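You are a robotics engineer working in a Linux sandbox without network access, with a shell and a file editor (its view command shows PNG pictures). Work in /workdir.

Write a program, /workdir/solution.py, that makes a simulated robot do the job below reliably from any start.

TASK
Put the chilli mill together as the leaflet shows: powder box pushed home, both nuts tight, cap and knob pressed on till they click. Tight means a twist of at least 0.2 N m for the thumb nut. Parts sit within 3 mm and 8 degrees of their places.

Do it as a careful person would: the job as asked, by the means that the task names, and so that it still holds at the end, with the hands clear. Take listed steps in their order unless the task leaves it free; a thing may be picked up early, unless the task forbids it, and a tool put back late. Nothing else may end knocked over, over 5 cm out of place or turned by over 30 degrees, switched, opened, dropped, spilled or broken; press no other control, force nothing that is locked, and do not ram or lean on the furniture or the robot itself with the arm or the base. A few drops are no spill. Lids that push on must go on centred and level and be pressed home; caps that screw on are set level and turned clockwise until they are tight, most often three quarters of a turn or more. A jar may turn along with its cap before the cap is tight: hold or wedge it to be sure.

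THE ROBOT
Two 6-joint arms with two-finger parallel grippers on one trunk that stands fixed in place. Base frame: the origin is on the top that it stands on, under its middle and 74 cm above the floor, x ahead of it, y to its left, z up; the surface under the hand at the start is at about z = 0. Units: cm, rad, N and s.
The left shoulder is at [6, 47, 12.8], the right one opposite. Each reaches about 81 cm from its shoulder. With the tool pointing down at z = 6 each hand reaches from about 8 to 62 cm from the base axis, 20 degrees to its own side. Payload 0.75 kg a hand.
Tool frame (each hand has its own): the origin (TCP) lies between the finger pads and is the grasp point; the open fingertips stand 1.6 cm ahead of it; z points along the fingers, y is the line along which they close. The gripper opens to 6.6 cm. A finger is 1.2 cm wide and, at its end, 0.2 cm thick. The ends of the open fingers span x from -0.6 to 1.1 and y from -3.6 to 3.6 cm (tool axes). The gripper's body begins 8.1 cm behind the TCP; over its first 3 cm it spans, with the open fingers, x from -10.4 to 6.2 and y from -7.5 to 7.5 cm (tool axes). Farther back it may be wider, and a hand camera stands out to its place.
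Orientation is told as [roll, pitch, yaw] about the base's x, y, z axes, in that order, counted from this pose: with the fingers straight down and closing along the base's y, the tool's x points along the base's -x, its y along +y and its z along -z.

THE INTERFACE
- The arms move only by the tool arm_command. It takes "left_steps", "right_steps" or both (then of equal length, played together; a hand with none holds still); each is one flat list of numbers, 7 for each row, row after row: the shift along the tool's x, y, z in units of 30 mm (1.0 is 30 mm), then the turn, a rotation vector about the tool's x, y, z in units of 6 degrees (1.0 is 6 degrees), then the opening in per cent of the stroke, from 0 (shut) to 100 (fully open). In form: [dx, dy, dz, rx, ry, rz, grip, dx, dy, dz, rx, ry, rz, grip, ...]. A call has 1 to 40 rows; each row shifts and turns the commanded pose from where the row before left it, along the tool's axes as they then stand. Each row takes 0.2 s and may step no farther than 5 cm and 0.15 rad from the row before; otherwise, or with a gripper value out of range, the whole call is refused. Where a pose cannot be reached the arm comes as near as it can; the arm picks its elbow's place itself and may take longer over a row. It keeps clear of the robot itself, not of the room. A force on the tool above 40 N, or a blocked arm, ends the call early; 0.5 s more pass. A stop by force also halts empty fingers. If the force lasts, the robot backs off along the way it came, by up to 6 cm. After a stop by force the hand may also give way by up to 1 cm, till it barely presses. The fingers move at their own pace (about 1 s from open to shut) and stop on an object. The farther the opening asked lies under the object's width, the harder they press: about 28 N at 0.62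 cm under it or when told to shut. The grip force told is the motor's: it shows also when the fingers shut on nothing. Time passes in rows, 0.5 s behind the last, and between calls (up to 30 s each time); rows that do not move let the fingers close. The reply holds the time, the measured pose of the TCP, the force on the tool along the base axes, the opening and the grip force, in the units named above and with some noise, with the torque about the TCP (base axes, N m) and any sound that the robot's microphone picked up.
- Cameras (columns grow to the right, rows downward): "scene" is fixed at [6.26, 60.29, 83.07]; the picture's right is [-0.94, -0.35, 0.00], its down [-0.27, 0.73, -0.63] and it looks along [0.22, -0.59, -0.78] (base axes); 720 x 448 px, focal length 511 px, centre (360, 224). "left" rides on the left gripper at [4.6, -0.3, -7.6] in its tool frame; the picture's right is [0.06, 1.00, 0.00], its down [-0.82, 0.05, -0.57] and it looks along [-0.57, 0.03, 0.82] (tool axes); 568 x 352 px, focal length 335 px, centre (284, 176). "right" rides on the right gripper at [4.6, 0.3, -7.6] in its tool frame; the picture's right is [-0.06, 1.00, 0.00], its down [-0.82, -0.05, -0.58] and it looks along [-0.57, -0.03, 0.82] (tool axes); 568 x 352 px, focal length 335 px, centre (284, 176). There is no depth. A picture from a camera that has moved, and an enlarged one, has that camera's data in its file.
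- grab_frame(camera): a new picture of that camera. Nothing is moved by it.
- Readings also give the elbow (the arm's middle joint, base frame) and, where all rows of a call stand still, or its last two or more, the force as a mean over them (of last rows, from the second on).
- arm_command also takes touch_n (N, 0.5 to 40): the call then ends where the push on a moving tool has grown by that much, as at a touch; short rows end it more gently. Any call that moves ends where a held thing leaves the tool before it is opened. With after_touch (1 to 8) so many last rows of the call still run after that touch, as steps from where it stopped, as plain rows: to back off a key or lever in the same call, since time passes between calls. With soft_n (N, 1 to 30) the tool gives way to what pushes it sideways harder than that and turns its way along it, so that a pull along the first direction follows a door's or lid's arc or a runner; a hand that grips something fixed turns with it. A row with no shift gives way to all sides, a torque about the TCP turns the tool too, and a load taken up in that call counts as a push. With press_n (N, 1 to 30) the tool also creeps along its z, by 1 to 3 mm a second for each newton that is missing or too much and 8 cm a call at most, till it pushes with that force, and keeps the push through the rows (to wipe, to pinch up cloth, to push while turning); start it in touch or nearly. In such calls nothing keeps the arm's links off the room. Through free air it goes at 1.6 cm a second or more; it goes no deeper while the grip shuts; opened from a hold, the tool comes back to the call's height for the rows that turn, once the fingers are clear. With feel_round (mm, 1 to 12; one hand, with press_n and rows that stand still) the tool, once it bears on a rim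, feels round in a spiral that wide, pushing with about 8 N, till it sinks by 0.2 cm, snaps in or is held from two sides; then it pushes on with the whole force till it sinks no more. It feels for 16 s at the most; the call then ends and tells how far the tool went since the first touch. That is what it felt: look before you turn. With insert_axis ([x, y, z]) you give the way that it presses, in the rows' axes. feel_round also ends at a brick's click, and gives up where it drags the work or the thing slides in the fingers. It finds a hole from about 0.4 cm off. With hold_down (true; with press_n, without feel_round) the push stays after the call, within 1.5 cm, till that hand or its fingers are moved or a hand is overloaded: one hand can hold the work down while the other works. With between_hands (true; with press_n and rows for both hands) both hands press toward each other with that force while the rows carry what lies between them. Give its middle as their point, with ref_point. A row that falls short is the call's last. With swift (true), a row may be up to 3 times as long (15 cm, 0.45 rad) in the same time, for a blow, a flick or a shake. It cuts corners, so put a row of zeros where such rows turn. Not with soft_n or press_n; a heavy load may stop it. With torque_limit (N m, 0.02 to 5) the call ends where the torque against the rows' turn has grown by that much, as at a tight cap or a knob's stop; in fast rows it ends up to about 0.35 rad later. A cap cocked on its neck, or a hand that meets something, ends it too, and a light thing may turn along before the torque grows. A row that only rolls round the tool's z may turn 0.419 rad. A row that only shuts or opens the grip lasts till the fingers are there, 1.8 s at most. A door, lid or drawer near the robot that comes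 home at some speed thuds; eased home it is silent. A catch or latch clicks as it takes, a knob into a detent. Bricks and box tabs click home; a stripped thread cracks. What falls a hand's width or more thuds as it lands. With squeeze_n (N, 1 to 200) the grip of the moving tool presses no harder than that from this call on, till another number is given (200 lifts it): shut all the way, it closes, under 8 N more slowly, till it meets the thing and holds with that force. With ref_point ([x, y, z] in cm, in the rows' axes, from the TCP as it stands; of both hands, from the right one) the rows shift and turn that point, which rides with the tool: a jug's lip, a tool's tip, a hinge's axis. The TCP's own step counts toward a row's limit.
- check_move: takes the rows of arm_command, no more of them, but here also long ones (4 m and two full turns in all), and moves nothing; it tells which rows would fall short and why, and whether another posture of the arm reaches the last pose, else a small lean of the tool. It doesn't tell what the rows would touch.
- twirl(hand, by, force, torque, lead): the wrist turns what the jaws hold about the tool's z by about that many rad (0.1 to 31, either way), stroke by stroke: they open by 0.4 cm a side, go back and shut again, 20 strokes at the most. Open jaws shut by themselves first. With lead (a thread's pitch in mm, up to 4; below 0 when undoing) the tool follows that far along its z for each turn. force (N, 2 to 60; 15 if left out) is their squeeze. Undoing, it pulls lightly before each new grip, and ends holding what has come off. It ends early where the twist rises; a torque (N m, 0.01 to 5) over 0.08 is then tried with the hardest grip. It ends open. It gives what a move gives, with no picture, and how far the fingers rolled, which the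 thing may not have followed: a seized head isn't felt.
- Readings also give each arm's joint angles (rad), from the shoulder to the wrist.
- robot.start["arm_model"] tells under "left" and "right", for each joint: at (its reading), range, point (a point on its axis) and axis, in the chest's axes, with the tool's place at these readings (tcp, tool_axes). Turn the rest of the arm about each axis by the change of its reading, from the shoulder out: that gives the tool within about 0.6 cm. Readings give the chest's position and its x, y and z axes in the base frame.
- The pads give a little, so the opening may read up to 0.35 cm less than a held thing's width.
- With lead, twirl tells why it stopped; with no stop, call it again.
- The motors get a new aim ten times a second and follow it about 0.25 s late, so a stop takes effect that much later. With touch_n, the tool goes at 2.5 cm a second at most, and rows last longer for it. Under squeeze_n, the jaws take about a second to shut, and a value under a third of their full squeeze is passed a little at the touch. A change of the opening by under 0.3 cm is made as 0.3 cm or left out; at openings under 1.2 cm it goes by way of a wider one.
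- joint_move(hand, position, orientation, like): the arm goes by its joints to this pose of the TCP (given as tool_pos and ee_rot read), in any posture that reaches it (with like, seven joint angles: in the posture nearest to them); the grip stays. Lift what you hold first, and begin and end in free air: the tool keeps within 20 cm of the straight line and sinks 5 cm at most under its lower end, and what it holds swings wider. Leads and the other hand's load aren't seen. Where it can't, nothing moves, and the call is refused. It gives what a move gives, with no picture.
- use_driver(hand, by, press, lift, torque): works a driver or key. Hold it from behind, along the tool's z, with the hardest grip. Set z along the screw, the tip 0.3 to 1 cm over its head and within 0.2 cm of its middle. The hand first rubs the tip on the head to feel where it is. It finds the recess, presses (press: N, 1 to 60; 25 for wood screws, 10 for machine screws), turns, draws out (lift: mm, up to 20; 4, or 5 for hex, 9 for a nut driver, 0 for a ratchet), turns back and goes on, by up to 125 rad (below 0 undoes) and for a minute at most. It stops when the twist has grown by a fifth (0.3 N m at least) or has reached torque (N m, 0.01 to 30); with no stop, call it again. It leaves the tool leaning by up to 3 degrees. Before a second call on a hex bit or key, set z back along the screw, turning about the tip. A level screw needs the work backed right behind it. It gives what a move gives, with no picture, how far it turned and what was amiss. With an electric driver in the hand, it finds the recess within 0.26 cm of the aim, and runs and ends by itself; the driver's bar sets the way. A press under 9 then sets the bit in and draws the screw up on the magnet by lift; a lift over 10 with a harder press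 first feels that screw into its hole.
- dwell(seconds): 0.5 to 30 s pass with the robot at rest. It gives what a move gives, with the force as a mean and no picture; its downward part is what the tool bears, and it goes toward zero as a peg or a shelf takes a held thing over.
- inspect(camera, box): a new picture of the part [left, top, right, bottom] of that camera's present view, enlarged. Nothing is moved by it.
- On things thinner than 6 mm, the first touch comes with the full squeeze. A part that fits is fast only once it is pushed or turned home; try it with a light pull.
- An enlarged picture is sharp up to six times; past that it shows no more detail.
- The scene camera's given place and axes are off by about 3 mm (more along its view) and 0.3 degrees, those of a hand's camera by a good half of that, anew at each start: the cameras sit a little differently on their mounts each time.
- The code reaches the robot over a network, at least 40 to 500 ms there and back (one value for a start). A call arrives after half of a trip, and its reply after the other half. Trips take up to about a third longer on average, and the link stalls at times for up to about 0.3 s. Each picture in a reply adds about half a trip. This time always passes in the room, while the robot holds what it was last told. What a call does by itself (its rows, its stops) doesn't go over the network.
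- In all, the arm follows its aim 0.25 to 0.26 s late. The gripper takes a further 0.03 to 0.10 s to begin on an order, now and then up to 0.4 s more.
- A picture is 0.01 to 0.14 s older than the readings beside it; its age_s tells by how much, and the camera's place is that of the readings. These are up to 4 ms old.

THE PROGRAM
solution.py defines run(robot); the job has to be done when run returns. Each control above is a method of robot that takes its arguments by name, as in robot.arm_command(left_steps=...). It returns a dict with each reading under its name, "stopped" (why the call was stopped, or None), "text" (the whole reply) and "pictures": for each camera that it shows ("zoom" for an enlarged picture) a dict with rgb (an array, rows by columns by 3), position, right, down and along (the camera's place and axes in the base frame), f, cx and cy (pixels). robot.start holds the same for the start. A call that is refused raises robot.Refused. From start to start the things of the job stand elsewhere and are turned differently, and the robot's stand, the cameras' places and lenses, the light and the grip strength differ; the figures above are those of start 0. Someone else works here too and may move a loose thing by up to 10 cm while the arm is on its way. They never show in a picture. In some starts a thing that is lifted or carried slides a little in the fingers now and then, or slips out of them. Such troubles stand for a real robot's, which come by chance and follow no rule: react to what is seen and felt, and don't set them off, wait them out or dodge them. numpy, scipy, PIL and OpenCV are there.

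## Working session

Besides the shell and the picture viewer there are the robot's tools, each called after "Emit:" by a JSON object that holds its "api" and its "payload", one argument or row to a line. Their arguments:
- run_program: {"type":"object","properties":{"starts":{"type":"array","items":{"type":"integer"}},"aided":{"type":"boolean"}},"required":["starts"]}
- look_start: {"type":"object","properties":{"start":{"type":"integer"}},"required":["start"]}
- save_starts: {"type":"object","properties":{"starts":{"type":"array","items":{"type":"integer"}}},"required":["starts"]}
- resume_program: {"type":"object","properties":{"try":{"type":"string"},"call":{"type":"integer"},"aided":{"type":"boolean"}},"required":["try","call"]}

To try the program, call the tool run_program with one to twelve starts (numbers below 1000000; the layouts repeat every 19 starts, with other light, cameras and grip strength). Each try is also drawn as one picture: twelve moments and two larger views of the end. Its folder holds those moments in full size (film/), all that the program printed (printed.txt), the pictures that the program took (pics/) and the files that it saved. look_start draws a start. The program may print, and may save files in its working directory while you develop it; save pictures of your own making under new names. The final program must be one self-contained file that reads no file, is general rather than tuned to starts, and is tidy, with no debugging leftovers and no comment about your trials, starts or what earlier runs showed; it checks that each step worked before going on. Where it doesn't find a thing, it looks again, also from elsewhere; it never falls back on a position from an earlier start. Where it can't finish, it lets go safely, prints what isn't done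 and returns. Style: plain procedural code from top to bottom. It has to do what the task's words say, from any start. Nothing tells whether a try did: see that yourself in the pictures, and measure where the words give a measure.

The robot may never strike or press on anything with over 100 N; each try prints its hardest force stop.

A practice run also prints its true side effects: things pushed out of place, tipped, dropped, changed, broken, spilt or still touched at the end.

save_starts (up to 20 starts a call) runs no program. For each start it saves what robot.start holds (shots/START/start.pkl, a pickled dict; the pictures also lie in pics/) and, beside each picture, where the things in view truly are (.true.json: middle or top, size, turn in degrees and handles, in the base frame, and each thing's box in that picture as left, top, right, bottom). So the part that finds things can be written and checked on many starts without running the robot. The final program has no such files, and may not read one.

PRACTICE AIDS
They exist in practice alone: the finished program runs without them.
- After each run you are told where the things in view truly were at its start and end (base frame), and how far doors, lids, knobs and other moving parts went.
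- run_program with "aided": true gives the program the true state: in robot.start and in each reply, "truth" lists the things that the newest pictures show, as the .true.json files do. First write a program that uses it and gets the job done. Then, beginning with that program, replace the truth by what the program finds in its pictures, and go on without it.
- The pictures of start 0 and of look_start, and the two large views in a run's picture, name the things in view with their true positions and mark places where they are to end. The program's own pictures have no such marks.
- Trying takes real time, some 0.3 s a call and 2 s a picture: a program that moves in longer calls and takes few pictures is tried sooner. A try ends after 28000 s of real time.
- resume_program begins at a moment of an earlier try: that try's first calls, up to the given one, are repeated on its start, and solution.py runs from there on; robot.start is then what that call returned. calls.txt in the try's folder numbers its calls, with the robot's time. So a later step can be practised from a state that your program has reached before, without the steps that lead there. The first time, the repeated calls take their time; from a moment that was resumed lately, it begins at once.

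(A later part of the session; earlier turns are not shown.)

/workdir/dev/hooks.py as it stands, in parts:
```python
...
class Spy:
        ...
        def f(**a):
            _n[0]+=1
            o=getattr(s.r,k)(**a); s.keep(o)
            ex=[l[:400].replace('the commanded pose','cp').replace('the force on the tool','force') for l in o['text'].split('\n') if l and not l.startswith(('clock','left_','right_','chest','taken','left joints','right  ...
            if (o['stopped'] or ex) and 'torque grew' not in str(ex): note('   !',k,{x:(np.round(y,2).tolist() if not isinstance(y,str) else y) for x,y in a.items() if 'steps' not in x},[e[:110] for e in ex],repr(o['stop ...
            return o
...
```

Emit:
{"api": "run_program", "payload": {
  "starts": [0,1,2,3,4,5],
  "aided": true
}}

```text
start 0: the program ran to its end; ended at 158 s after 113 calls; force stops 0; side effects: none; picture: runs/054_start0/film.png
truly, at the start (base frame, cm): chilli mill middle [30.4, 2.6, 7.9], turned 81.0 degrees; powder box middle [30.0, 23.4, 2.4], turned -91.0 degrees; burr spindle middle [44.1, 20.7, 7.5], turned -91.0 degrees; ring burr middle [29.3, 35.4, 1.5], turned -91.0 degrees; brass hopper middle [41.8, 33.7, 2.8], turned -91.0 degrees; red bridge bar middle [45.1, -20.5, 1.6], turned -89.0 degrees; white spacer middle [29.3, -28.8, 1.4], turned -89.0 degrees; black crank middle [39.5, -37.9, 2.1], turned 162.0 degrees; thumb nut middle [29.0, -15.8, 1.1], turned -89.0 degrees; thumb nut middle [29.1, -22.3, 1.1], turned -89.0 degrees; domed cap middle [29.4, -34.8, 1.4], turned -89.0 degrees; wooden crank knob middle [38.9, -33.6, 2.2], turned -89.0 degrees; crank tray middle [36.7, -25.7, 0.7], turned -89.0 degrees; burr tray middle [36.2, 30.8,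 1.2], turned -91.0 degrees; leaflet middle [62.7, 1.3, 13.3], turned -90.0 degrees
truly, at the end (base frame, cm): chilli mill middle [30.4, 2.6, 7.9], turned 81.0 degrees; powder box middle [30.0, 23.4, 2.4], turned -91.0 degrees; burr spindle middle [44.1, 20.7, 7.5], turned -91.0 degrees; ring burr middle [29.3, 35.4, 1.5], turned -91.0 degrees; brass hopper middle [41.8, 33.7, 2.8], turned -91.0 degrees; red bridge bar middle [45.1, -20.5, 1.6], turned -89.0 degrees; white spacer middle [29.3, -28.8, 1.4], turned -89.0 degrees; black crank middle [39.5, -37.9, 2.1], turned 162.0 degrees; thumb nut middle [30.6, -21.6, 1.7], turned 46.0 degrees; thumb nut middle [34.7, -26.4, 1.1], turned -88.0 degrees; domed cap middle [29.4, -34.8, 1.4], turned -89.0 degrees; wooden crank knob middle [38.9, -33.6, 2.2], turned -89.0 degrees; crank tray middle [36.7, -25.6, 0.7], turned -89.0 degrees; burr tray middle [36.2, 30.8, 1.2], turned -91.0 degrees

start 1: the program ran to its end; ended at 147 s after 112 calls; force stops 0; side effects: none; picture: runs/054_start1/film.png
truly, at the start (base frame, cm): chilli mill middle [29.8, 2.1, 7.9], turned -174.0 degrees; powder box middle [24.7, 25.1, 2.4], turned -89.0 degrees; burr spindle middle [38.9, 22.7, 7.5], turned -89.0 degrees; ring burr middle [23.7, 37.1, 1.5], turned -89.0 degrees; brass hopper middle [36.2, 35.7, 2.8], turned -89.0 degrees; red bridge bar middle [40.3, -21.9, 1.6], turned -89.0 degrees; white spacer middle [24.4, -30.1, 1.4], turned -89.0 degrees; black crank middle [32.7, -20.9, 2.6], turned -89.0 degrees; thumb nut middle [24.2, -17.1, 1.1], turned -89.0 degrees; thumb nut middle [24.3, -23.6, 1.1], turned -89.0 degrees; domed cap middle [24.4, -36.1, 1.4], turned -89.0 degrees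; wooden crank knob middle [33.9, -35.0, 2.2], turned -89.0 degrees; crank tray middle [31.8, -27.0, 0.7], turned -89.0 degrees; leaflet middle [58.2, 1.4, 13.3], turned -92.0 degrees; burr tray middle [30.8, 32.7, 1.2], turned -89.0 degrees
truly, at the end (base frame, cm): chilli mill middle [29.8, 2.1, 7.9], turned -174.0 degrees; powder box middle [24.7, 25.1, 2.4], turned -89.0 degrees; burr spindle middle [38.9, 22.7, 7.5], turned -89.0 degrees; ring burr middle [23.7, 37.1, 1.5], turned -89.0 degrees; brass hopper middle [36.2, 35.7, 2.8], turned -89.0 degrees; red bridge bar middle [40.3, -21.9, 1.6], turned -89.0 degrees; white spacer middle [24.4, -30.1, 1.4], turned -89.0 degrees; black crank middle [32.8, -20.9, 2.6], turned -89.0 degrees; thumb nut middle [24.2, -17.1, 1.1], turned -89.0 degrees; thumb nut middle [24.3, -23.6, 1.1], turned -89.0 degrees; domed cap middle [24.5, -36.1, 1.4], turned -89.0 degrees; wooden crank knob middle [37.9, -36.6, 2.2], turned -14.0 degrees; crank tray middle [31.8, -27.0, 0.7], turned -89.0 degrees; burr tray middle [30.8, 32.7, 1.2], turned -89.0 degrees; top lunch tin middle [15.5, -68.5, 2.3], turned -90.0 degrees; leaflet middle [58.2, 1.4, 13.3], turned -92.0 degrees

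start 2: the program ran to its end; ended at 411 s after 344 calls; force stops 0; side effects: none; picture: runs/054_start2/film.png
truly, at the start (base frame, cm): chilli mill middle [36.9, -2.2, 7.9], turned 131.0 degrees; powder box middle [30.0, 20.3, 2.4], turned -87.0 degrees; burr spindle middle [44.1, 18.4, 7.5], turned -87.0 degrees; ring burr middle [28.5, 32.3, 1.5], turned -87.0 degrees; brass hopper middle [41.1, 31.3, 2.8], turned -87.0 degrees; red bridge bar middle [45.0, -28.0, 1.6], turned -89.0 degrees; white spacer middle [29.1, -36.2, 1.4], turned -89.0 degrees; black crank middle [51.7, -30.4, 2.4], turned -52.0 degrees; thumb nut middle [28.9, -23.2, 1.1], turned -89.0 degrees; thumb nut middle [29.0, -29.7, 1.1], turned -89.0 degrees; domed cap middle [29.2, -42.2, 1.4], turned -89.0 degrees; wooden crank knob middle [38.7, -41.1, 2.2], turned -89.0 degrees; crank tray middle [36.6, -33.1, 0.7], turned -89.0 degrees; leaflet middle [63.2, -1.3, 13.3], turned -91.0 degrees; burr tray middle [35.7, 28.1, 1.2], turned -87.0 degrees
truly, at the end (base frame, cm): chilli mill middle [36.9, -2.2, 7.9], turned 131.0 degrees; powder box middle [30.0, 20.3, 2.4], turned -87.0 degrees; burr spindle middle [44.1, 18.4, 7.5], turned -87.0 degrees; ring burr middle [28.5, 32.3, 1.5], turned -87.0 degrees; brass hopper middle [41.1, 31.3, 2.8], turned -87.0 degrees; red bridge bar middle [45.0, -28.0, 1.6], turned -89.0 degrees; white spacer middle [29.1, -36.2, 1.4], turned -89.0 degrees; black crank middle [34.5, -37.2, 1.8], turned -88.0 degrees; thumb nut middle [28.9, -23.2, 1.1], turned -89.0 degrees; thumb nut middle [29.0, -29.7, 1.1], turned -89.0 degrees; domed cap middle [29.2, -42.2, 1.4], turned -89.0 degrees; wooden crank knob middle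 [38.7, -41.1, 2.2], turned -89.0 degrees; crank tray middle [36.6, -33.1, 0.7], turned -89.0 degrees; burr tray middle [35.7, 28.1, 1.2], turned -87.0 degrees

start 3: the program ran to its end; ended at 472 s after 363 calls; force stops 0; side effects: none; picture: runs/054_start3/film.png
truly, at the start (base frame, cm): chilli mill middle [31.1, 2.4, 7.9], turned -57.0 degrees; powder box middle [26.1, 24.9, 2.4], turned -90.0 degrees; burr spindle middle [40.2, 22.3, 7.5], turned -90.0 degrees; ring burr middle [25.2, 36.9, 1.5], turned -90.0 degrees; brass hopper middle [37.7, 35.3, 2.8], turned -90.0 degrees; red bridge bar middle [40.0, -21.0, 1.6], turned -90.0 degrees; white spacer middle [24.0, -29.0, 1.4], turned -90.0 degrees; black crank middle [32.9, -25.5, 2.1], turned 30.0 degrees; thumb nut middle [24.0, -16.0, 1.1], turned -90.0 degrees; thumb nut middle [24.0, -22.5, 1.1], turned -90.0 degrees; domed cap middle [24.0, -35.0, 1.4], turned -90.0 degrees; wooden crank knob middle [33.5, -34.0, 2.2], turned -90.0 degrees; crank tray middle [31.5, -26.0, 0.7], turned -90.0 degrees; leaflet middle [57.5, 3.5, 13.3], turned -90.0 degrees; burr tray middle [32.2, 32.4, 1.2], turned -90.0 degrees
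truly, at the end (base frame, cm): chilli mill middle [31.1, 2.4, 7.9], turned -57.0 degrees; powder box middle [26.1, 24.9, 2.4], turned -90.0 degrees; burr spindle middle [40.2, 22.3, 7.5], turned -90.0 degrees; ring burr middle [25.2, 36.9, 1.5], turned -90.0 degrees; brass hopper middle [37.7, 35.3, 2.8], turned -90.0 degrees; red bridge bar middle [40.0, -21.0, 1.6], turned -90.0 degrees; white spacer middle [24.0, -29.0, 1.4], turned -90.0 degrees; black crank middle [29.4, -30.0, 1.8], turned -90.0 degrees; thumb nut middle [24.0, -16.0, 1.1], turned -90.0 degrees; thumb nut middle [24.0, -22.5, 1.1], turned -90.0 degrees; domed cap middle [24.0, -35.0, 1.4], turned -90.0 degrees; wooden crank knob middle [33.5, -34.0, 2.2], turned -90.0 degrees; crank tray middle [31.5, -26.0, 0.7], turned -90.0 degrees; burr tray middle [32.2, 32.4, 1.2], turned -90.0 degrees

start 4: the program ran to its end; ended at 618 s after 393 calls; force stops 0; side effects: none; picture: runs/054_start4/film.png
truly, at the start (base frame, cm): chilli mill middle [36.8, -1.7, 7.9], turned -114.0 degrees; powder box middle [29.6, 19.5, 2.4], turned -88.0 degrees; burr spindle middle [43.8, 17.5, 7.5], turned -88.0 degrees; ring burr middle [28.4, 31.5, 1.5], turned -88.0 degrees; brass hopper middle [40.9, 30.4, 2.8], turned -88.0 degrees; red bridge bar middle [45.4, -24.7, 1.6], turned -92.0 degrees; white spacer middle [29.1, -32.2, 1.4], turned -92.0 degrees; black crank middle [46.7, -37.6, 2.3], turned -165.0 degrees; thumb nut middle [29.3, -25.7, 1.1], turned -92.0 degrees; domed cap middle [28.9, -38.2, 1.4], turned -92.0 degrees; wooden crank knob middle [38.4, -37.5, 2.2], turned -92.0 degrees; crank tray middle [36.7, -29.4, 0.7], turned -92.0 degrees; burr tray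 middle [35.5, 27.2, 1.2], turned -88.0 degrees; leaflet middle [62.6, -3.0, 13.3], turned -90.0 degrees
truly, at the end (base frame, cm): chilli mill middle [36.8, -1.7, 7.9], turned -114.0 degrees; powder box middle [29.5, 19.5, 2.4], turned -88.0 degrees; burr spindle middle [43.6, 17.5, 7.5], turned -88.0 degrees; ring burr middle [23.3, 29.5, 2.5], turned 0.0 degrees; brass hopper middle [36.0, 35.2, 2.8], turned 123.0 degrees; red bridge bar middle [45.4, -24.7, 1.6], turned -92.0 degrees; white spacer middle [29.1, -32.2, 1.4], turned -92.0 degrees; black crank middle [46.7, -37.6, 2.3], turned -165.0 degrees; thumb nut middle [29.6, -19.2, 1.1], turned -92.0 degrees; thumb nut middle [29.3, -25.7, 1.1], turned -92.0 degrees; domed cap middle [28.9, -38.2, 1.4], turned -92.0 degrees; wooden crank knob middle [38.4, -37.5, 2.2], turned -92.0 degrees; burr tray middle [35.3, 27.2, 1.2], turned -88.0 degrees; crank tray middle [36.7, -29.4, 0.7], turned -92.0 degrees

start 5: the program ran to its end; ended at 149 s after 98 calls; force stops 0; side effects: none; picture: runs/054_start5/film.png
truly, at the start (base frame, cm): chilli mill middle [28.2, 2.1, 7.9], turned 156.0 degrees; powder box middle [24.5, 23.3, 2.4], turned -92.0 degrees; burr spindle middle [38.5, 20.3, 7.5], turned -92.0 degrees; ring burr middle [24.1, 35.4, 1.5], turned -92.0 degrees; brass hopper middle [36.5, 33.4, 2.8], turned -92.0 degrees; red bridge bar middle [40.0, -21.0, 1.6], turned -90.0 degrees; white spacer middle [24.0, -29.0, 1.4], turned -90.0 degrees; black crank middle [40.8, -36.9, 2.3], turned -86.0 degrees; thumb nut middle [24.0, -16.0, 1.1], turned -90.0 degrees; thumb nut middle [24.0, -22.5, 1.1], turned -90.0 degrees; domed cap middle [24.0, -35.0, 1.4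], turned -90.0 degrees; wooden crank knob middle [33.5, -34.0, 2.2], turned -90.0 degrees; crank tray middle [31.5, -26.0, 0.7], turned -90.0 degrees; burr tray middle [30.9, 30.6, 1.2], turned -92.0 degrees; leaflet middle [57.9, -1.3, 13.3], turned -89.0 degrees
truly, at the end (base frame, cm): chilli mill middle [18.2, -0.3, 7.9], turned 170.0 degrees; powder box middle [24.5, 23.3, 2.4], turned -92.0 degrees; burr spindle middle [39.4, 23.6, 1.8], turned -92.0 degrees; ring burr middle [24.1, 35.4, 1.5], turned -92.0 degrees; brass hopper middle [36.5, 33.4, 2.8], turned -92.0 degrees; red bridge bar middle [40.0, -21.0, 1.6], turned -90.0 degrees; black crank middle [40.8, -36.9, 2.3], turned -86.0 degrees; thumb nut middle [24.0, -16.0, 1.1], turned -90.0 degrees; thumb nut middle [24.0, -22.5, 1.1], turned -90.0 degrees; wooden crank knob middle [33.5, -34.0, 2.2], turned -90.0 degrees; crank tray middle [31.5, -26.0, 0.7], turned -90.0 degrees; burr tray middle [30.9, 30.6, 1.2], turned -92.0 degrees
```

```bash
cd /workdir; for s in 0 1 5; do echo "=== $s"; grep -v "  mill " runs/054_start$s/log.txt | cut -c1-200 | tail -32; done
```

```text
=== 0
  35    54     seen nut <28.70 -15.62 2.17 y-180.0 t0.8> 2.15 
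  44    64   grasp first nut 2.6 True 2.5
  54    84   spot nut (35.6 -25.1 0.4 roll -0.00 pitch 0.00 xyaw 0) 0.0:2.10 1.6:1.60 3.1:1.94 [([30.6, -21.6, 1.7], 46.0, 90), ([35.7, -25.2, 1.1], -97.0, 0)]
  57    86   spot nut (35.6 -25.1 0.1 roll 0.00 pitch -0.00 xyaw 0) 0.0:2.49 1.6:1.43 3.1:2.39 [([30.6, -21.6, 1.7], 46.0, 90), ([35.7, -25.2, 1.1], -97.0, 0)]
  57    86   grip first nut (35.62 -25.11 0.15 y0.0 t0.1) [([30.6, -21.6, 1.7], 46.0, 90), ([35.7, -25.2, 1.1], -97.0, 0)] <35.62 -25.12 2.05 y45.0 t0.1> cost 0.0 crowd 0.0
  59    91     seen nut (35.57 -24.91 0.29 y-0.0 t0.1) 2.51 
  61    92     seen nut (35.58 -24.95 0.41 y-0.0 t0.2) 2.43 
  73   106   grasp first nut 2.6 True 2.46
  76   108    ! arm_command {} ['right hand out of reach, approached as far as the arm can: row 16 (row 16: joint 5 at its end (1 is at the sho'] None
  77   112    ! arm_command {} ['right hand out of reach, approached as far as the arm can: row 2 (row 2: joint 5 at its end (1 is at the shoul'] None
  78   113    ! arm_command {} ['heard: thud'] None
  79   115    ! arm_command {} ['right hand out of reach, approached as far as the arm can: row 2 (row 2: joint 5 at its end (1 is at the shoul'] None
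  80   119 SAVED dropped_nut
  82   122   spot nut (34.6 -26.3 0.4 roll 0.00 pitch 0.00 xyaw -0) 0.0:2.11 1.6:1.52 3.1:1.96 [([30.6, -21.6, 1.7], 46.0, 90), ([34.7, -26.4, 1.1], -86.0, 0)]
  85   123   spot nut (34.6 -26.3 0.1 roll 0.00 pitch -0.00 xyaw 0) 0.0:2.49 1.6:1.54 3.1:2.41 [([30.6, -21.6, 1.7], 46.0, 90), ([34.7, -26.4, 1.1], -86.0, 0)]
  85   123   grip first nut (34.58 -26.33 0.13 y0.0 t0.1) [([30.6, -21.6, 1.7], 46.0, 90), ([34.7, -26.4, 1.1], -86.0, 0)] <34.58 -26.33 2.03 y45.0 t0.1> cost 0.0 crowd 0.0
  87   129     seen nut (34.55 -26.11 0.27 y-0.0 t0.1) 2.55 
  89   130     seen nut (34.54 -26.15 0.42 y-0.0 t0.1) 2.40 
  98   140   grasp first nut 2.6 True 2.46
  99   140 == TAKEN first nut [([30.6, -21.6, 1.7], 46.0, 90), ([34.5, -26.5, 4.4], -87.0, 0)]
 113   157   grip spacer (28.96 -28.68 0.38 y-0.0 t0.1) ([29.3, -28.8, 1.4], -89.0, 0, [0.4, 2.4], '@113') <29.16 -28.68 2.28 y0.0 t0.1> cost inf crowd 0.0
 113   157 Traceback (most recent call last):
  File "solution.py", line 2307, in run
    take(h,name);drop(h,axis,angle,12 if name=='spindle' else 11 if angle>1.4 or name=='hopper' else 9)
    ~~~~^^^^^^^^
  File "solution.py", line 1605, in take
    insist(cost < np.inf, "the %s lies out of reach" % name)
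    ~~~~~~^^^^^^^^^^^^^^^^^^^^^^^^^^^^^^^^^^^^^^^^^^^^^^^^^^
  File "solution.py", line 570, in insist
    raise Trouble(otherwise)
<run_path>.Trouble: the spacer lies out of reach

=== 1
  30    43   grip cap (25.21 -36.35 0.30 y0.0 t0.0) ([24.4, -36.1, 1.4], -89.0, 0, [0.4, 2.4], '@30') <25.41 -36.35 2.35 y0.0 t0.0> cost inf crowd 0.0
  30    43 Traceback (most recent call last):
  File "solution.py", line 2307, in run
    take(h,name);drop(h,axis,angle,12 if name=='spindle' else 11 if angle>1.4 or name=='hopper' else 9)
    ~~~~^^^^^^^^
  File "solution.py", line 1605, in take
    insist(cost < np.inf, "the %s lies out of reach" % name)
    ~~~~~~^^^^^^^^^^^^^^^^^^^^^^^^^^^^^^^^^^^^^^^^^^^^^^^^^^
  File "solution.py", line 570, in insist
    raise Trouble(otherwise)
<run_path>.Trouble: the cap lies out of reach

  32    46   grip knob (34.71 -35.06 0.35 y0.0 t0.1) ([33.9, -35.0, 2.2], -89.0, 0, [0.4, 3.9], '@32') <34.89 -34.98 3.55 y22.5 t0.1> cost 0.0 crowd 0.0
  34    50     seen knob (34.65 -35.12 0.62 y-0.0 t0.1) 2.70 
  36    51     seen knob (34.67 -35.14 0.67 y-0.0 t0.1) 2.55 
  48    62   grasp knob 2.65 True 2.51
  55    76 SAVED dropped_knob
  57    78   spot knob (32.8 -33.3 1.3 roll 1.42 pitch 0.00 xyaw -2) 0.0:1.30 1.4:2.59 ([32.0, -34.9, 1.6], -9.0, 79, [-0.3, 3.6], '@57')
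  60    80   spot knob (32.6 -33.2 1.4 roll 1.40 pitch 0.00 xyaw -4) 0.0:0.92 1.4:2.49 ([32.0, -34.9, 1.6], -9.0, 79, [-0.3, 3.6], '@60')
  60    80   grip knob (32.60 -33.19 1.39 y-4.0 t80.5) ([32.0, -34.9, 1.6], -9.0, 79, [-0.3, 3.6], '@60') <32.37 -36.26 2.52 y-94.2 t32.9> cost 0.6 crowd 0.0
  60    80   LAY knob (32.6 -33.2 1.4 roll 1.40 pitch 0.00 xyaw -4) 1.7 0.6 3.6 3.6 4.2 3.6 4.9
  62    88     seen knob (33.15 -33.13 1.70 y-4.6 t78.7) 2.39 
  64    90     seen knob (33.14 -33.17 1.70 y-4.7 t77.7) 2.57 
  74   100   grasp knob 2.65 True 2.51
  84   119   spot knob (38.8 -36.7 0.4 roll -0.00 pitch 0.00 xyaw 0) 0.0:2.70 1.4:1.53 ([37.9, -36.6, 2.2], -13.0, 0, [0.4, 3.9], '@84')
  87   122   spot knob (38.4 -36.5 0.5 roll 0.00 pitch 0.00 xyaw -0) 0.0:2.24 1.4:1.18 ([37.9, -36.6, 2.2], -13.0, 0, [0.4, 3.9], '@87')
  87   122   grip knob (38.43 -36.52 0.53 y0.0 t0.1) ([37.9, -36.6, 2.2], -13.0, 0, [0.4, 3.9], '@87') <38.62 -36.45 3.73 y22.5 t0.1> cost 0.0 crowd 0.0
  89   125     seen knob (38.65 -36.78 0.65 y0.0 t0.3) 2.75 
  91   127     seen knob (38.68 -36.79 0.73 y-0.0 t0.4) 2.50 
  99   135   grasp knob 2.65 True 2.54
 100   135 == TAKEN knob ([38.0, -36.7, 5.5], -14.0, 0, [3.8, 7.3], '@100')
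=== 5
  64    90   grasp spindle 0.9 True 0.78
  71   100 SAVED dropped_spindle
  73   102   spot spindle None 0.0:0.66 1.7:1.07 ([39.4, 23.6, 1.8], -92.0, 91, [0.3, 3.3], '@73')
  75   106   spot spindle (33.3 23.3 2.1 roll 1.59 pitch 0.00 xyaw 88) 0.0:1.00 1.7:1.11 ([39.4, 23.6, 1.8], -92.0, 91, [0.3, 3.3], '@75')
  78   109   spot spindle (33.3 23.3 2.0 roll 1.57 pitch 0.01 xyaw 88) 0.0:1.12 1.7:1.30 ([39.4, 23.6, 1.8], -92.0, 91, [0.3, 3.3], '@78')
  78   109   grip spindle <33.27 23.25 2.03 y-173.9 t89.9> ([39.4, 23.6, 1.8], -92.0, 91, [0.3, 3.3], '@78') <41.91 22.92 2.81 y-2.2 t27.6> cost 0.1 crowd 0.0
  80   114     seen spindle <33.33 23.30 2.05 y-66.4 t89.6> 0.88 NOT THERE
  80   114   grasp spindle 0.9 None 6.56
  81   114    ! arm_command {} ['left hand out of reach, approached as far as the arm can: row 6 (row 6: joint 5 at its end (1 is at the should'] None
  82   116   spot spindle None 0.0:1.23 1.7:0.89 ([39.4, 23.6, 1.8], -92.0, 91, [0.3, 3.3], '@82')
  83   116    ! arm_command {} ['left hand out of reach, approached as far as the arm can: row 1 (row 1: joint 5 at its end (1 is at the should'] None
  84   119   spot spindle None 0.0:1.26 1.7:0.88 ([39.4, 23.6, 1.8], -92.0, 91, [0.3, 3.3], '@84')
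  86   123   spot spindle None 0.0:0.83 1.7:0.91 ([39.4, 23.6, 1.8], -92.0, 91, [0.3, 3.3], '@86')
  88   127   spot spindle None 0.0:1.00 1.7:0.84 ([39.4, 23.6, 1.8], -92.0, 91, [0.3, 3.3], '@88')
  90   131   spot spindle None 1.7:0.63 ([39.4, 23.6, 1.8], -92.0, 91, [0.3, 3.3], '@90')
  92   136   spot spindle None 0.0:0.74 1.7:0.43 ([39.4, 23.6, 1.8], -92.0, 91, [0.3, 3.3], '@92')
  94   139   spot spindle None 0.0:0.81 1.7:0.74 ([39.4, 23.6, 1.8], -92.0, 91, [0.3, 3.3], '@94')
  96   145   spot spindle None 0.0:0.60 1.7:0.34 ([39.4, 23.6, 1.8], -92.0, 91, [0.3, 3.3], '@96')
  98   149   spot spindle None 0.0:0.49 1.7:1.05 ([39.4, 23.6, 1.8], -92.0, 91, [0.3, 3.3], '@98')
  98   149 Traceback (most recent call last):
  File "solution.py", line 2309, in run
    if name=='spindle': fit_loose(h,name);note('== FITTED',rel(name))
                        ~~~~~~~~~^^^^^^^^
  File "solution.py", line 1838, in fit_loose
    seat = take(hand, name)
  File "solution.py", line 1590, in take
    view, pose = search_for(hand, kind)
                 ~~~~~~~~~~^^^^^^^^^^^^
  File "solution.py", line 1228, in search_for
    raise Trouble("the %s was not found" % kind)
<run_path>.Trouble: the spindle was not found
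```

```bash
cd /workdir; for s in 2 3 4; do echo "=== $s"; grep -v "  mill " runs/054_start$s/log.txt | grep -v "  grip " | sed 's/arm_command {} //; s/ hand out of reach, approached as far as the arm can//; s/, .@[0-9]*.)/)/' | cut -c1-170 | tail -62; done
```

```text
=== 2
  54    71     seen crank (40.74 -34.65 0.58 y-44.0 t0.4) 2.26 
  56    72     seen crank (40.73 -34.67 0.61 y-43.9 t0.6) 2.08 
  68    83   grasp crank 0.7 True 0.6
  80    98   LAY crank (35.0 -33.8 0.5 roll -0.02 pitch -0.01 xyaw -89) 10.5 3.0 0.0 5.1 10.2 3.1 inf 4.8
  82   102     seen crank (35.21 -33.65 0.56 y-89.3 t0.1) 2.33 
  84   104     seen crank (35.23 -33.66 0.58 y-89.4 t0.3) 2.12 
  96   115   grasp crank 0.7 True 0.6
 109   131   LAY crank (40.7 -34.8 0.4 roll -0.00 pitch -0.00 xyaw -44) 3.2 2.1 0.1 2.5 4.0 inf 1.3 2.7
 111   136     seen crank (40.63 -34.64 0.58 y-43.9 t0.4) 2.30 
 113   137     seen crank (40.67 -34.63 0.63 y-44.0 t0.7) 2.05 
 125   148   grasp crank 0.7 True 0.6
 137   163   LAY crank (35.1 -33.8 0.6 roll -0.02 pitch -0.02 xyaw -89) 12.5 4.4 0.0 5.5 12.3 3.7 inf 5.8
 139   168     seen crank (35.30 -33.71 0.59 y-89.5 t0.2) 2.32 
 141   169     seen crank (35.31 -33.74 0.61 y-89.5 t0.3) 2.07 
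 153   181   grasp crank 0.7 True 0.6
 166   197   LAY crank (40.9 -34.7 0.4 roll -0.00 pitch -0.00 xyaw -44) 3.2 2.1 0.1 2.5 4.0 inf 1.3 2.7
 168   202     seen crank (40.81 -34.63 0.60 y-43.5 t0.2) 2.27 
 170   203     seen crank (40.82 -34.63 0.61 y-43.5 t0.3) 2.12 
 178   211   grasp crank 0.7 True 0.6
 190   226   LAY crank (34.8 -33.9 0.5 roll -0.02 pitch -0.01 xyaw -88) 11.1 3.0 0.0 4.5 10.9 3.1 inf 5.1
 192   231     seen crank (35.09 -33.75 0.56 y-88.6 t0.2) 2.32 
 194   232     seen crank (35.12 -33.75 0.60 y-88.7 t0.2) 2.17 
 202   240   grasp crank 0.7 True 0.6
 215   257   LAY crank (40.7 -35.0 0.4 roll -0.00 pitch -0.00 xyaw -44) 3.2 2.1 0.1 2.5 4.0 inf 1.3 2.7
 217   262     seen crank (40.61 -34.86 0.60 y-43.8 t0.4) 2.27 
 219   263     seen crank (40.59 -34.88 0.59 y-43.8 t0.7) 2.06 
 227   272   grasp crank 0.7 True 0.6
 240   288   LAY crank (34.9 -33.8 0.5 roll -0.02 pitch -0.01 xyaw -89) 10.8 2.8 0.0 4.1 10.6 3.1 inf 5.0
 242   292     seen crank (35.08 -33.71 0.58 y-89.2 t0.2) 2.33 
 244   293     seen crank (35.08 -33.73 0.61 y-89.3 t0.3) 2.15 
 256   304   grasp crank 0.7 True 0.6
 269   320   LAY crank (40.7 -34.7 0.4 roll -0.00 pitch -0.00 xyaw -44) 3.2 2.1 0.1 2.5 4.0 inf 1.3 2.7
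 271   325     seen crank (40.65 -34.59 0.59 y-44.1 t0.4) 2.30 
 273   327     seen crank (40.66 -34.59 0.61 y-44.1 t0.7) 2.03 
 285   338   grasp crank 0.7 True 0.6
 297   353   LAY crank (34.9 -33.9 0.6 roll -0.02 pitch -0.02 xyaw -88) 10.0 3.0 0.0 4.0 9.8 3.2 inf 4.6
 299   357     seen crank (35.08 -33.78 0.60 y-89.0 t0.3) 2.32 
 301   359     seen crank (35.11 -33.80 0.61 y-89.1 t0.0) 2.17 
 310   368   grasp crank 0.7 True 0.6
 323   384   LAY crank (40.7 -34.9 0.4 roll -0.00 pitch -0.00 xyaw -45) 3.2 2.1 0.1 2.5 3.9 inf 1.3 2.7
 325   389     seen crank (40.70 -34.75 0.58 y-44.8 t0.2) 2.30 
 327   390     seen crank (40.69 -34.76 0.62 y-44.8 t0.5) 2.06 
 335   398   grasp crank 0.7 True 0.6
 342   408 Traceback (most recent call last):
  File "solution.py", line 2307, in run
    take(h,name);drop(h,axis,angle,12 if name=='spindle' else 11 if angle>1.4 or name=='hopper' else 9)
    ~~~~^^^^^^^^
  File "solution.py", line 1612, in take
    raise Trouble("the %s could not be picked up" % name)
<run_path>.Trouble: the crank could not be picked up

 344   411 Traceback (most recent call last):
  File "solution.py", line 2307, in run
    take(h,name);drop(h,axis,angle,12 if name=='spindle' else 11 if angle>1.4 or name=='hopper' else 9)
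    ~~~~^^^^^^^^
  File "solution.py", line 1605, in take
    insist(cost < np.inf, "the %s lies out of reach" % name)
    ~~~~~~^^^^^^^^^^^^^^^^^^^^^^^^^^^^^^^^^^^^^^^^^^^^^^^^^^
  File "solution.py", line 570, in insist
    raise Trouble(otherwise)
<run_path>.Trouble: the bar lies out of reach

=== 3
  25    36   LAY crank (30.0 -26.8 1.0 roll 0.46 pitch -0.00 xyaw 30) 4.3 3.3 2.0 3.8 5.4 3.8 1.5 2.3
  27    42     seen crank (30.13 -26.85 0.98 y30.0 t26.0) 2.19 
  29    44     seen crank (30.12 -26.85 0.95 y30.0 t26.1) 2.02 
  41    56   grasp crank 0.7 True 0.6
  54    75   LAY crank (42.0 -37.5 0.6 roll 0.01 pitch 0.00 xyaw 93) 3.3 3.7 2.0 5.4 3.7 2.5 0.5 4.5
  56    80     seen crank (42.11 -37.54 0.48 y93.0 t0.2) 2.35 
  58    81     seen crank (42.12 -37.53 0.50 y93.1 t0.4) 2.06 
  70    94   grasp crank 0.7 True 0.6
  83   111   LAY crank (27.3 -34.6 0.6 roll 0.00 pitch -0.01 xyaw 45) 6.9 2.3 0.6 7.5 inf 3.0 0.4 7.2
  85   116     seen crank (27.44 -34.63 0.53 y45.0 t0.1) 2.20 
  87   118     seen crank (27.48 -34.62 0.55 y45.1 t0.1) 2.15 
  99   130   grasp crank 0.7 True 0.6
 115   151   LAY crank (40.2 -32.4 0.6 roll 0.00 pitch 0.00 xyaw 135) 3.6 3.4 inf 3.1 3.4 2.2 0.0 2.3
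 117   157     seen crank (40.24 -32.47 0.52 y134.7 t0.2) 2.26 
 119   158     seen crank (40.25 -32.48 0.54 y134.7 t0.5) 2.22 
 128   168   grasp crank 0.7 True 0.6
 141   184   LAY crank (32.1 -30.4 0.7 roll 0.00 pitch 0.00 xyaw 135) 3.5 5.3 inf 3.7 3.5 2.9 0.2 3.3
 143   190     seen crank (32.21 -30.47 0.57 y135.0 t0.1) 2.22 
 145   191     seen crank (32.22 -30.48 0.55 y135.1 t0.4) 2.01 
 157   204   grasp crank 0.7 True 0.6
 170   221   LAY crank (41.9 -37.5 0.5 roll 0.01 pitch 0.00 xyaw 90) 3.3 2.9 1.9 4.7 3.8 2.4 0.5 4.9
 172   226     seen crank (41.93 -37.53 0.48 y89.8 t0.0) 2.29 
 174   228     seen crank (41.94 -37.52 0.46 y89.9 t0.4) 2.06 
 186   240   grasp crank 0.7 True 0.6
 198   257   LAY crank (27.1 -34.6 0.6 roll -0.00 pitch -0.00 xyaw 45) 4.5 2.3 0.6 4.1 inf 3.1 0.4 4.3
 200   262     seen crank (27.17 -34.53 0.59 y44.7 t0.2) 2.21 
 202   264     seen crank (27.18 -34.55 0.57 y44.9 t0.2) 2.10 
 214   276   grasp crank 0.7 True 0.6
 227   295   LAY crank (40.2 -32.4 0.6 roll 0.00 pitch 0.00 xyaw 135) 3.6 3.4 inf 3.0 3.4 2.2 0.0 2.3
 229   300     seen crank (40.26 -32.49 0.52 y134.7 t0.2) 2.33 
 231   301     seen crank (40.24 -32.50 0.54 y134.8 t0.3) 2.10 
 240   312   grasp crank 0.7 True 0.6
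 254   328   LAY crank (32.2 -30.4 0.7 roll -0.00 pitch 0.00 xyaw 135) 3.5 5.3 inf 3.3 3.5 2.9 0.0 3.1
 256   334     seen crank (32.29 -30.50 0.59 y135.2 t0.3) 2.20 
 258   335     seen crank (32.28 -30.50 0.61 y135.3 t0.5) 1.96 
 270   347   grasp crank 0.7 True 0.6
 283   363   LAY crank (40.2 -32.5 0.6 roll -0.00 pitch 0.00 xyaw 135) 3.6 3.4 inf 3.0 3.4 2.2 0.0 2.3
 285   368     seen crank (40.30 -32.55 0.53 y134.9 t0.1) 2.31 
 287   370     seen crank (40.28 -32.59 0.53 y135.1 t0.4) 2.11 
 295   378   grasp crank 0.7 True 0.6
 311   406   LAY crank (29.5 -26.7 0.7 roll -0.02 pitch -0.01 xyaw -90) 8.3 2.5 0.0 3.2 7.6 2.8 1.4 4.2
 313   411     seen crank (29.69 -26.69 0.61 y-89.9 t0.2) 2.30 
 315   412     seen crank (29.72 -26.70 0.56 y-90.0 t0.1) 2.09 
 326   424   grasp crank 0.7 True 0.6
 339   441   LAY crank (35.4 -27.6 0.5 roll -0.00 pitch -0.00 xyaw -45) 3.3 2.2 0.0 2.4 3.8 3.6 1.5 2.9
 341   447     seen crank (35.45 -27.70 0.54 y-45.3 t0.2) 2.32 
 343   448     seen crank (35.44 -27.71 0.51 y-45.5 t0.6) 1.98 
 355   461   grasp crank 0.7 True 0.6
 363   472 Traceback (most recent call last):
  File "solution.py", line 2307, in run
    take(h,name);drop(h,axis,angle,12 if name=='spindle' else 11 if angle>1.4 or name=='hopper' else 9)
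    ~~~~^^^^^^^^
  File "solution.py", line 1612, in take
    raise Trouble("the %s could not be picked up" % name)
<run_path>.Trouble: the crank could not be picked up

=== 4
 177   280     seen ring <33.88 28.94 2.41 y9.4 t87.8> 1.40 
 179   282     seen ring <33.86 28.95 2.38 y9.4 t87.6> 1.35 
 193   302   grasp ring 4.2 False 5.81
 195   306   spot ring (31.5 30.7 2.5 roll 1.56 pitch 0.00 xyaw 8) 0.0:0.83 1.6:1.77 ([32.1, 29.5, 2.4], -172.0, 90, [-0.5, 5.4])
 198   309   spot ring (31.4 30.6 2.5 roll 1.58 pitch -0.00 xyaw -175) 0.0:0.42 1.6:1.21 ([32.1, 29.5, 2.4], -172.0, 90, [-0.5, 5.4])
 198   309   LAY ring (31.4 30.6 2.5 roll 1.58 pitch -0.00 xyaw -175) 37.5 32.3 16.0 14.0 14.8 20.8 28.8
 200   317     seen ring <32.00 28.98 2.56 y19.9 t86.6> 0.82 
 202   319     seen ring (31.75 28.75 2.49 y-170.8 t88.9) 1.51 
 217   341   grasp ring 4.2 False 5.78
 219   346   spot ring (30.4 28.5 2.5 roll 1.57 pitch 0.00 xyaw -174) 0.0:0.74 1.6:1.92 ([30.7, 29.5, 2.5], -174.0, 90, [0.1, 5.0])
 222   348   spot ring (30.4 28.5 2.6 roll 1.59 pitch -0.00 xyaw -174) 0.0:0.52 1.6:1.28 ([30.7, 29.5, 2.5], -174.0, 90, [0.1, 5.0])
 222   348   LAY ring (30.4 28.5 2.6 roll 1.59 pitch -0.00 xyaw -174) 48.8 25.1 15.8 16.8 15.7 17.0 23.4
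 224   356     seen ring <30.42 28.57 2.56 y6.6 t87.7> 1.36 
 226   358     seen ring <30.39 28.52 2.43 y6.2 t87.6> 1.44 
 241   379   grasp ring 4.2 False 5.78
 243   384   spot ring (28.8 30.6 2.4 roll 1.57 pitch 0.00 xyaw 4) 0.0:0.74 1.6:1.86 ([29.2, 29.4, 2.5], -177.0, 90, [-0.5, 5.5])
 246   386   spot ring (28.8 30.6 2.4 roll 1.57 pitch -0.00 xyaw 4) 0.0:0.49 1.6:1.32 ([29.2, 29.4, 2.5], -177.0, 90, [-0.5, 5.5])
 246   386   LAY ring (28.8 30.6 2.4 roll 1.57 pitch -0.00 xyaw 4) 56.7 34.0 18.0 22.3 24.7 21.9 16.1
 248   397     seen ring (28.66 30.59 2.54 y4.7 t88.3) 1.60 
 250   399     seen ring (28.66 30.62 2.58 y4.5 t89.0) 1.18 
 264   415   grasp ring 2.1 False 3.68
 266   422   spot ring (28.2 30.5 2.5 roll 1.57 pitch -0.00 xyaw 3) 0.0:0.70 1.6:1.95 ([28.8, 29.4, 2.5], -177.0, 90, [-0.4, 5.4])
 269   425   spot ring (28.4 28.4 2.5 roll 1.57 pitch 0.00 xyaw -176) 0.0:0.50 1.6:1.43 ([28.8, 29.4, 2.5], -177.0, 90, [-0.4, 5.4])
 269   425   LAY ring (28.4 28.4 2.5 roll 1.57 pitch 0.00 xyaw -176) 49.2 34.1 32.1 30.4 30.8 16.6 16.0
 271   432     seen ring <28.37 28.56 2.44 y4.3 t89.5> 2.16 
 273   433     seen ring (28.38 28.61 2.52 y-175.6 t89.8) 2.00 
 283   446   grasp ring 2.1 False 3.74
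 285   448   spot ring (28.6 30.6 2.4 roll 1.57 pitch -0.00 xyaw 4) 0.0:0.71 1.6:1.93 ([29.1, 29.5, 2.4], -177.0, 90, [-0.5, 5.4])
 288   451   spot ring (28.7 28.5 2.5 roll 1.57 pitch 0.00 xyaw -176) 0.0:0.51 1.6:1.19 ([29.1, 29.5, 2.4], -177.0, 90, [-0.5, 5.4])
 288   451   LAY ring (28.7 28.5 2.5 roll 1.57 pitch 0.00 xyaw -176) 45.7 24.1 22.3 18.7 23.1 17.5 21.1
 290   462     seen ring (28.73 28.57 2.53 y-176.1 t89.5) 1.38 
 292   463     seen ring (28.71 28.57 2.48 y-175.9 t89.8) 1.37 
 302   476   grasp ring 2.1 False 3.7
 302   476 Traceback (most recent call last):
  File "solution.py", line 2310, in run
    else: take(h,name);look(h);note('== TAKEN',name,truth(name));put_back(h)
          ~~~~^^^^^^^^
  File "solution.py", line 1612, in take
    raise Trouble("the %s could not be picked up" % name)
<run_path>.Trouble: the ring could not be picked up

 306   488     seen hopper (34.65 30.38 0.49 y-0.0 t0.3) 1.62 
 308   490     seen hopper (34.67 30.37 0.52 y-0.0 t0.5) 1.68 
 319   503   grasp hopper 0.25 True 0.28
 326   520 SAVED dropped_hopper
 328   523   spot hopper (30.4 27.2 2.7 roll 1.24 pitch 0.02 xyaw 140) 0.0:0.46 1.2:2.54 ([32.1, 28.6, 3.6], -70.0, 68, [-2.7, 10.0])
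 331   525   spot hopper (30.2 27.1 2.8 roll 1.19 pitch 0.02 xyaw 141) 0.0:0.32 1.2:2.11 ([32.1, 28.6, 3.6], -70.0, 68, [-2.7, 10.0])
 331   525   LAY hopper (30.2 27.1 2.8 roll 1.19 pitch 0.02 xyaw 141) 1.6 0.4 3.8 3.4 4.4
 333   534     seen hopper (30.30 27.22 2.82 y141.8 t67.2) 1.39 
 335   535     seen hopper (30.22 27.23 2.96 y141.3 t67.6) 1.39 
 343   545   grasp hopper 0.25 True 0.31
 354   569   spot hopper (41.2 35.6 0.4 roll -0.00 pitch -0.00 xyaw -0) 0.0:1.74 1.2:1.35 ([41.7, 35.2, 2.8], 121.0, 0, [0.4, 5.2])
 357   572   spot hopper (41.3 35.6 0.5 roll -0.01 pitch 0.01 xyaw 0) 0.0:2.07 1.2:1.95 ([41.7, 35.2, 2.8], 121.0, 0, [0.4, 5.2])
 359   578     seen hopper (41.23 35.66 0.43 y-0.0 t0.6) 1.63 
 361   579     seen hopper (41.12 35.52 0.29 y-0.0 t0.6) 0.08 NOT THERE
 361   579   grasp hopper 0.25 None 6.6
 363   583   spot hopper (35.7 35.6 0.1 roll -0.00 pitch -0.01 xyaw -0) 0.0:1.80 1.2:1.48 ([36.2, 35.3, 2.8], 123.0, 0, [0.4, 5.2])
 366   586   spot hopper (35.7 35.6 0.5 roll -0.01 pitch 0.00 xyaw 0) 0.0:2.10 1.2:1.96 ([36.2, 35.3, 2.8], 123.0, 0, [0.4, 5.2])
 368   591     seen hopper (35.62 35.67 0.44 y0.0 t0.3) 1.58 
 370   593     seen hopper (35.66 35.66 0.48 y-0.0 t0.6) 1.67 
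 382   606   grasp hopper 0.25 True 0.24
 383   606 == TAKEN hopper ([35.9, 35.4, 5.8], 124.0, 2, [3.2, 8.4])
```

```bash
cd /workdir; grep -v "  mill " runs/054_start4/log.txt | grep -v "  grip " | sed 's/arm_command {} //; s/ hand out of reach, approached as far as the arm can//; s/, .@[0-9]*.)/)/' | cut -c1-170 | head -48 | grep -v seen; cat dev/ov.py; cat dev/mont.py; python3 - <<'EOF'
import cv2,numpy as np,glob
fs=[f for f in sorted(glob.glob('/workdir/runs/054_start4/o*.jpg'))]
print([int(f[-8:-4]) for f in fs][:45])
EOF
```

```text
  38    58   grasp ring 4.2 True 4.07
  45    75 SAVED dropped_ring
  47    80   spot ring (31.8 30.4 2.5 roll 1.55 pitch 0.00 xyaw 9) 0.0:0.68 1.6:2.12 ([32.3, 29.2, 2.5], -171.0, 90, [-0.4, 5.4])
  50    82   spot ring (31.8 30.5 2.3 roll 1.57 pitch -0.00 xyaw 10) 0.0:0.51 1.6:1.74 ([32.3, 29.2, 2.5], -171.0, 90, [-0.4, 5.4])
  50    82   LAY ring (31.8 30.5 2.3 roll 1.57 pitch -0.00 xyaw 10) 33.6 31.1 40.4 38.6 41.4 3.6 4.6
  64   104   grasp ring 2.1 False 3.74
  66   107   spot ring (31.4 30.4 2.5 roll 1.55 pitch 0.00 xyaw 9) 0.0:0.68 1.6:2.11 ([32.0, 29.2, 2.5], -172.0, 90, [-0.4, 5.5])
  69   109   spot ring (31.4 30.4 2.4 roll 1.58 pitch -0.00 xyaw 9) 0.0:0.55 1.6:1.74 ([32.0, 29.2, 2.5], -172.0, 90, [-0.4, 5.5])
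  69   109   LAY ring (31.4 30.4 2.4 roll 1.58 pitch -0.00 xyaw 9) 18.5 14.5 19.5 18.3 20.3 7.6 4.6
  83   133   grasp ring 2.1 False 3.7
  85   140   spot ring (30.9 30.4 2.5 roll 1.56 pitch 0.00 xyaw 9) 0.0:0.65 1.6:2.10 ([31.5, 29.2, 2.5], -172.0, 90, [-0.4, 5.4])
  88   142   spot ring (31.0 30.4 2.3 roll 1.58 pitch -0.00 xyaw 9) 0.0:0.49 1.6:1.80 ([31.5, 29.2, 2.5], -172.0, 90, [-0.4, 5.4])
  88   142   LAY ring (31.0 30.4 2.3 roll 1.58 pitch -0.00 xyaw 9) 16.7 13.6 10.9 9.7 11.7 7.6 8.6
 103   164   grasp ring 2.1 False 3.74
 105   166   spot ring (33.8 30.9 2.4 roll 1.55 pitch 0.00 xyaw 9) 0.0:0.79 1.6:1.86 ([34.4, 29.7, 2.5], 9.0, 90, [-0.4, 5.4])
 108   168   spot ring (33.9 30.9 2.3 roll 1.58 pitch -0.00 xyaw 10) 0.0:0.48 1.6:1.70 ([34.4, 29.7, 2.5], 9.0, 90, [-0.4, 5.4])
 108   168   LAY ring (33.9 30.9 2.3 roll 1.58 pitch -0.00 xyaw 10) 58.7 41.4 24.9 39.9 26.6 11.7 8.7
 124   195   grasp ring 2.1 False 3.72
 126   202   spot ring (34.1 31.0 2.4 roll 1.56 pitch 0.00 xyaw 9) 0.0:0.78 1.6:1.84 ([34.7, 29.7, 2.5], 9.0, 90, [-0.4, 5.5])
 129   204   spot ring (34.2 30.9 2.2 roll 1.58 pitch -0.00 xyaw 10) 0.0:0.54 1.6:1.70 ([34.7, 29.7, 2.5], 9.0, 90, [-0.4, 5.5])
 129   204   LAY ring (34.2 30.9 2.2 roll 1.58 pitch -0.00 xyaw 10) 68.0 64.6 19.3 57.0 20.5 12.9 12.9
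 147   229   grasp ring 2.1 False 3.73
 149   231   spot ring (35.0 28.9 2.5 roll 1.59 pitch -0.00 xyaw -171) 0.0:0.69 1.6:1.89 ([35.2, 29.8, 2.5], 9.0, 90, [-0.4, 5.5])
 152   233   spot ring (34.7 31.1 2.3 roll 1.57 pitch -0.00 xyaw 10) 0.0:0.53 1.6:1.54 ([35.2, 29.8, 2.5], 9.0, 90, [-0.4, 5.5])
 152   233   LAY ring (34.7 31.1 2.3 roll 1.57 pitch -0.00 xyaw 10) 112.1 110.9 12.9 98.3 13.6 20.6 17.5
 170   264   grasp ring 4.2 False 5.76
 172   269   spot ring (33.6 31.0 2.4 roll 1.55 pitch 0.00 xyaw 9) 0.0:0.79 1.6:1.79 ([34.2, 29.8, 2.4], 9.0, 90, [-0.1, 5.0])
 175   272   spot ring (34.0 28.9 2.4 roll 1.60 pitch -0.00 xyaw -171) 0.0:0.47 1.6:1.35 ([34.2, 29.8, 2.4], 9.0, 90, [-0.1, 5.0])
 175   272   LAY ring (34.0 28.9 2.4 roll 1.60 pitch -0.00 xyaw -171) 50.0 27.3 13.7 13.9 11.6 16.4 22.2
 193   302   grasp ring 4.2 False 5.81
 195   306   spot ring (31.5 30.7 2.5 roll 1.56 pitch 0.00 xyaw 8) 0.0:0.83 1.6:1.77 ([32.1, 29.5, 2.4], -172.0, 90, [-0.5, 5.4])
 198   309   spot ring (31.4 30.6 2.5 roll 1.58 pitch -0.00 xyaw -175) 0.0:0.42 1.6:1.21 ([32.1, 29.5, 2.4], -172.0, 90, [-0.5, 5.4])
import sys,glob,os
from mont import mont
# ov.py [run] n1 n2 ... : montage of overlays
a=sys.argv[1:];d=sorted(glob.glob('/workdir/runs/*'))[-1]
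if a and '_' in a[0]: d='/workdir/runs/'+a.pop(0)
fs=[d+'/o%04d.jpg'%int(x) for x in a] if a else sorted(glob.glob(d+'/o*.jpg'))[-9:]
print([os.path.basename(f) for f in fs]);mont(fs,'/workdir/pics/a.png',3 if len(fs)>4 else 2,rot=True)
import sys,cv2,numpy as np
def mont(files,out,cols=2,size=None,rot=False):
    g=[cv2.imread(f) if isinstance(f,str) else f for f in files]
    if rot: g=[i[::-1,::-1] for i in g]
    size=size or (g[0].shape[1],g[0].shape[0])
    g=[cv2.resize(np.ascontiguousarray(i),size,interpolation=cv2.INTER_AREA) for i in g]
    while len(g)%cols: g.append(np.zeros_like(g[0]))
    cv2.imwrite(out,np.vstack([np.hstack(g[i:i+cols]) for i in range(0,len(g),cols)]))
if __name__=='__main__':
    a=sys.argv[1:];rot='-r' in a
    a=[x for x in a if x!='-r']
    mont(a[1:],'/workdir/pics/a.png',int(a[0]),rot=rot)
[0, 2, 4, 6, 8, 10, 12, 14, 16, 18, 20, 22, 24, 26, 47, 49, 50, 52, 54, 66, 68, 69, 71, 73, 85, 87, 88, 90, 92, 105, 107, 108, 110, 112, 126, 128, 129, 131, 133, 149, 151, 152, 154, 156, 172]
```

```bash
cd /workdir/dev; python3 ov.py 054_start4 47 50 52 54; grep -n "^ *\(5[0-9]\|6[0-4]\)\b" ../runs/054_start4/calls.txt | cut -c1-200; sed -n '/^  5[0-9]/p' ../runs/054_start4/log.txt | cut -c1-220
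```

```text
['o0047.jpg', 'o0050.jpg', 'o0052.jpg', 'o0054.jpg']
50:50 83.0 s inspect
51:51 89.2 s arm_command
52:52 89.4 s grab_frame
53:53 90.8 s arm_command
54:54 91.0 s grab_frame
55:55 92.6 s arm_command
56:56 93.5 s arm_command
57:57 94.4 s arm_command
58:58 95.3 s arm_command
59:59 96.3 s arm_command
60:60 97.5 s arm_command
61:61 98.8 s arm_command
62:62 100.5 s arm_command
63:63 102.1 s arm_command
64:64 103.8 s arm_command
  50    82   spot ring (31.8 30.5 2.3 roll 1.57 pitch -0.00 xyaw 10) 0.0:0.51 1.6:1.74 ([32.3, 29.2, 2.5], -171.0, 90, [-0.4, 5.4], '@50')
  50    82   grip ring <31.79 30.48 2.34 y-168.8 t89.9> ([32.3, 29.2, 2.5], -171.0, 90, [-0.4, 5.4], '@50') <32.08 28.74 3.06 y-80.5 t33.3> cost 31.1 crowd 25.8
  50    82   LAY ring (31.8 30.5 2.3 roll 1.57 pitch -0.00 xyaw 10) 33.6 31.1 40.4 38.6 41.4 3.6 4.6
  52    89     seen ring (31.73 30.47 2.43 y9.2 t87.1) 2.17 
  54    91     seen ring (31.71 30.55 2.51 y9.4 t88.8) 2.25 
```

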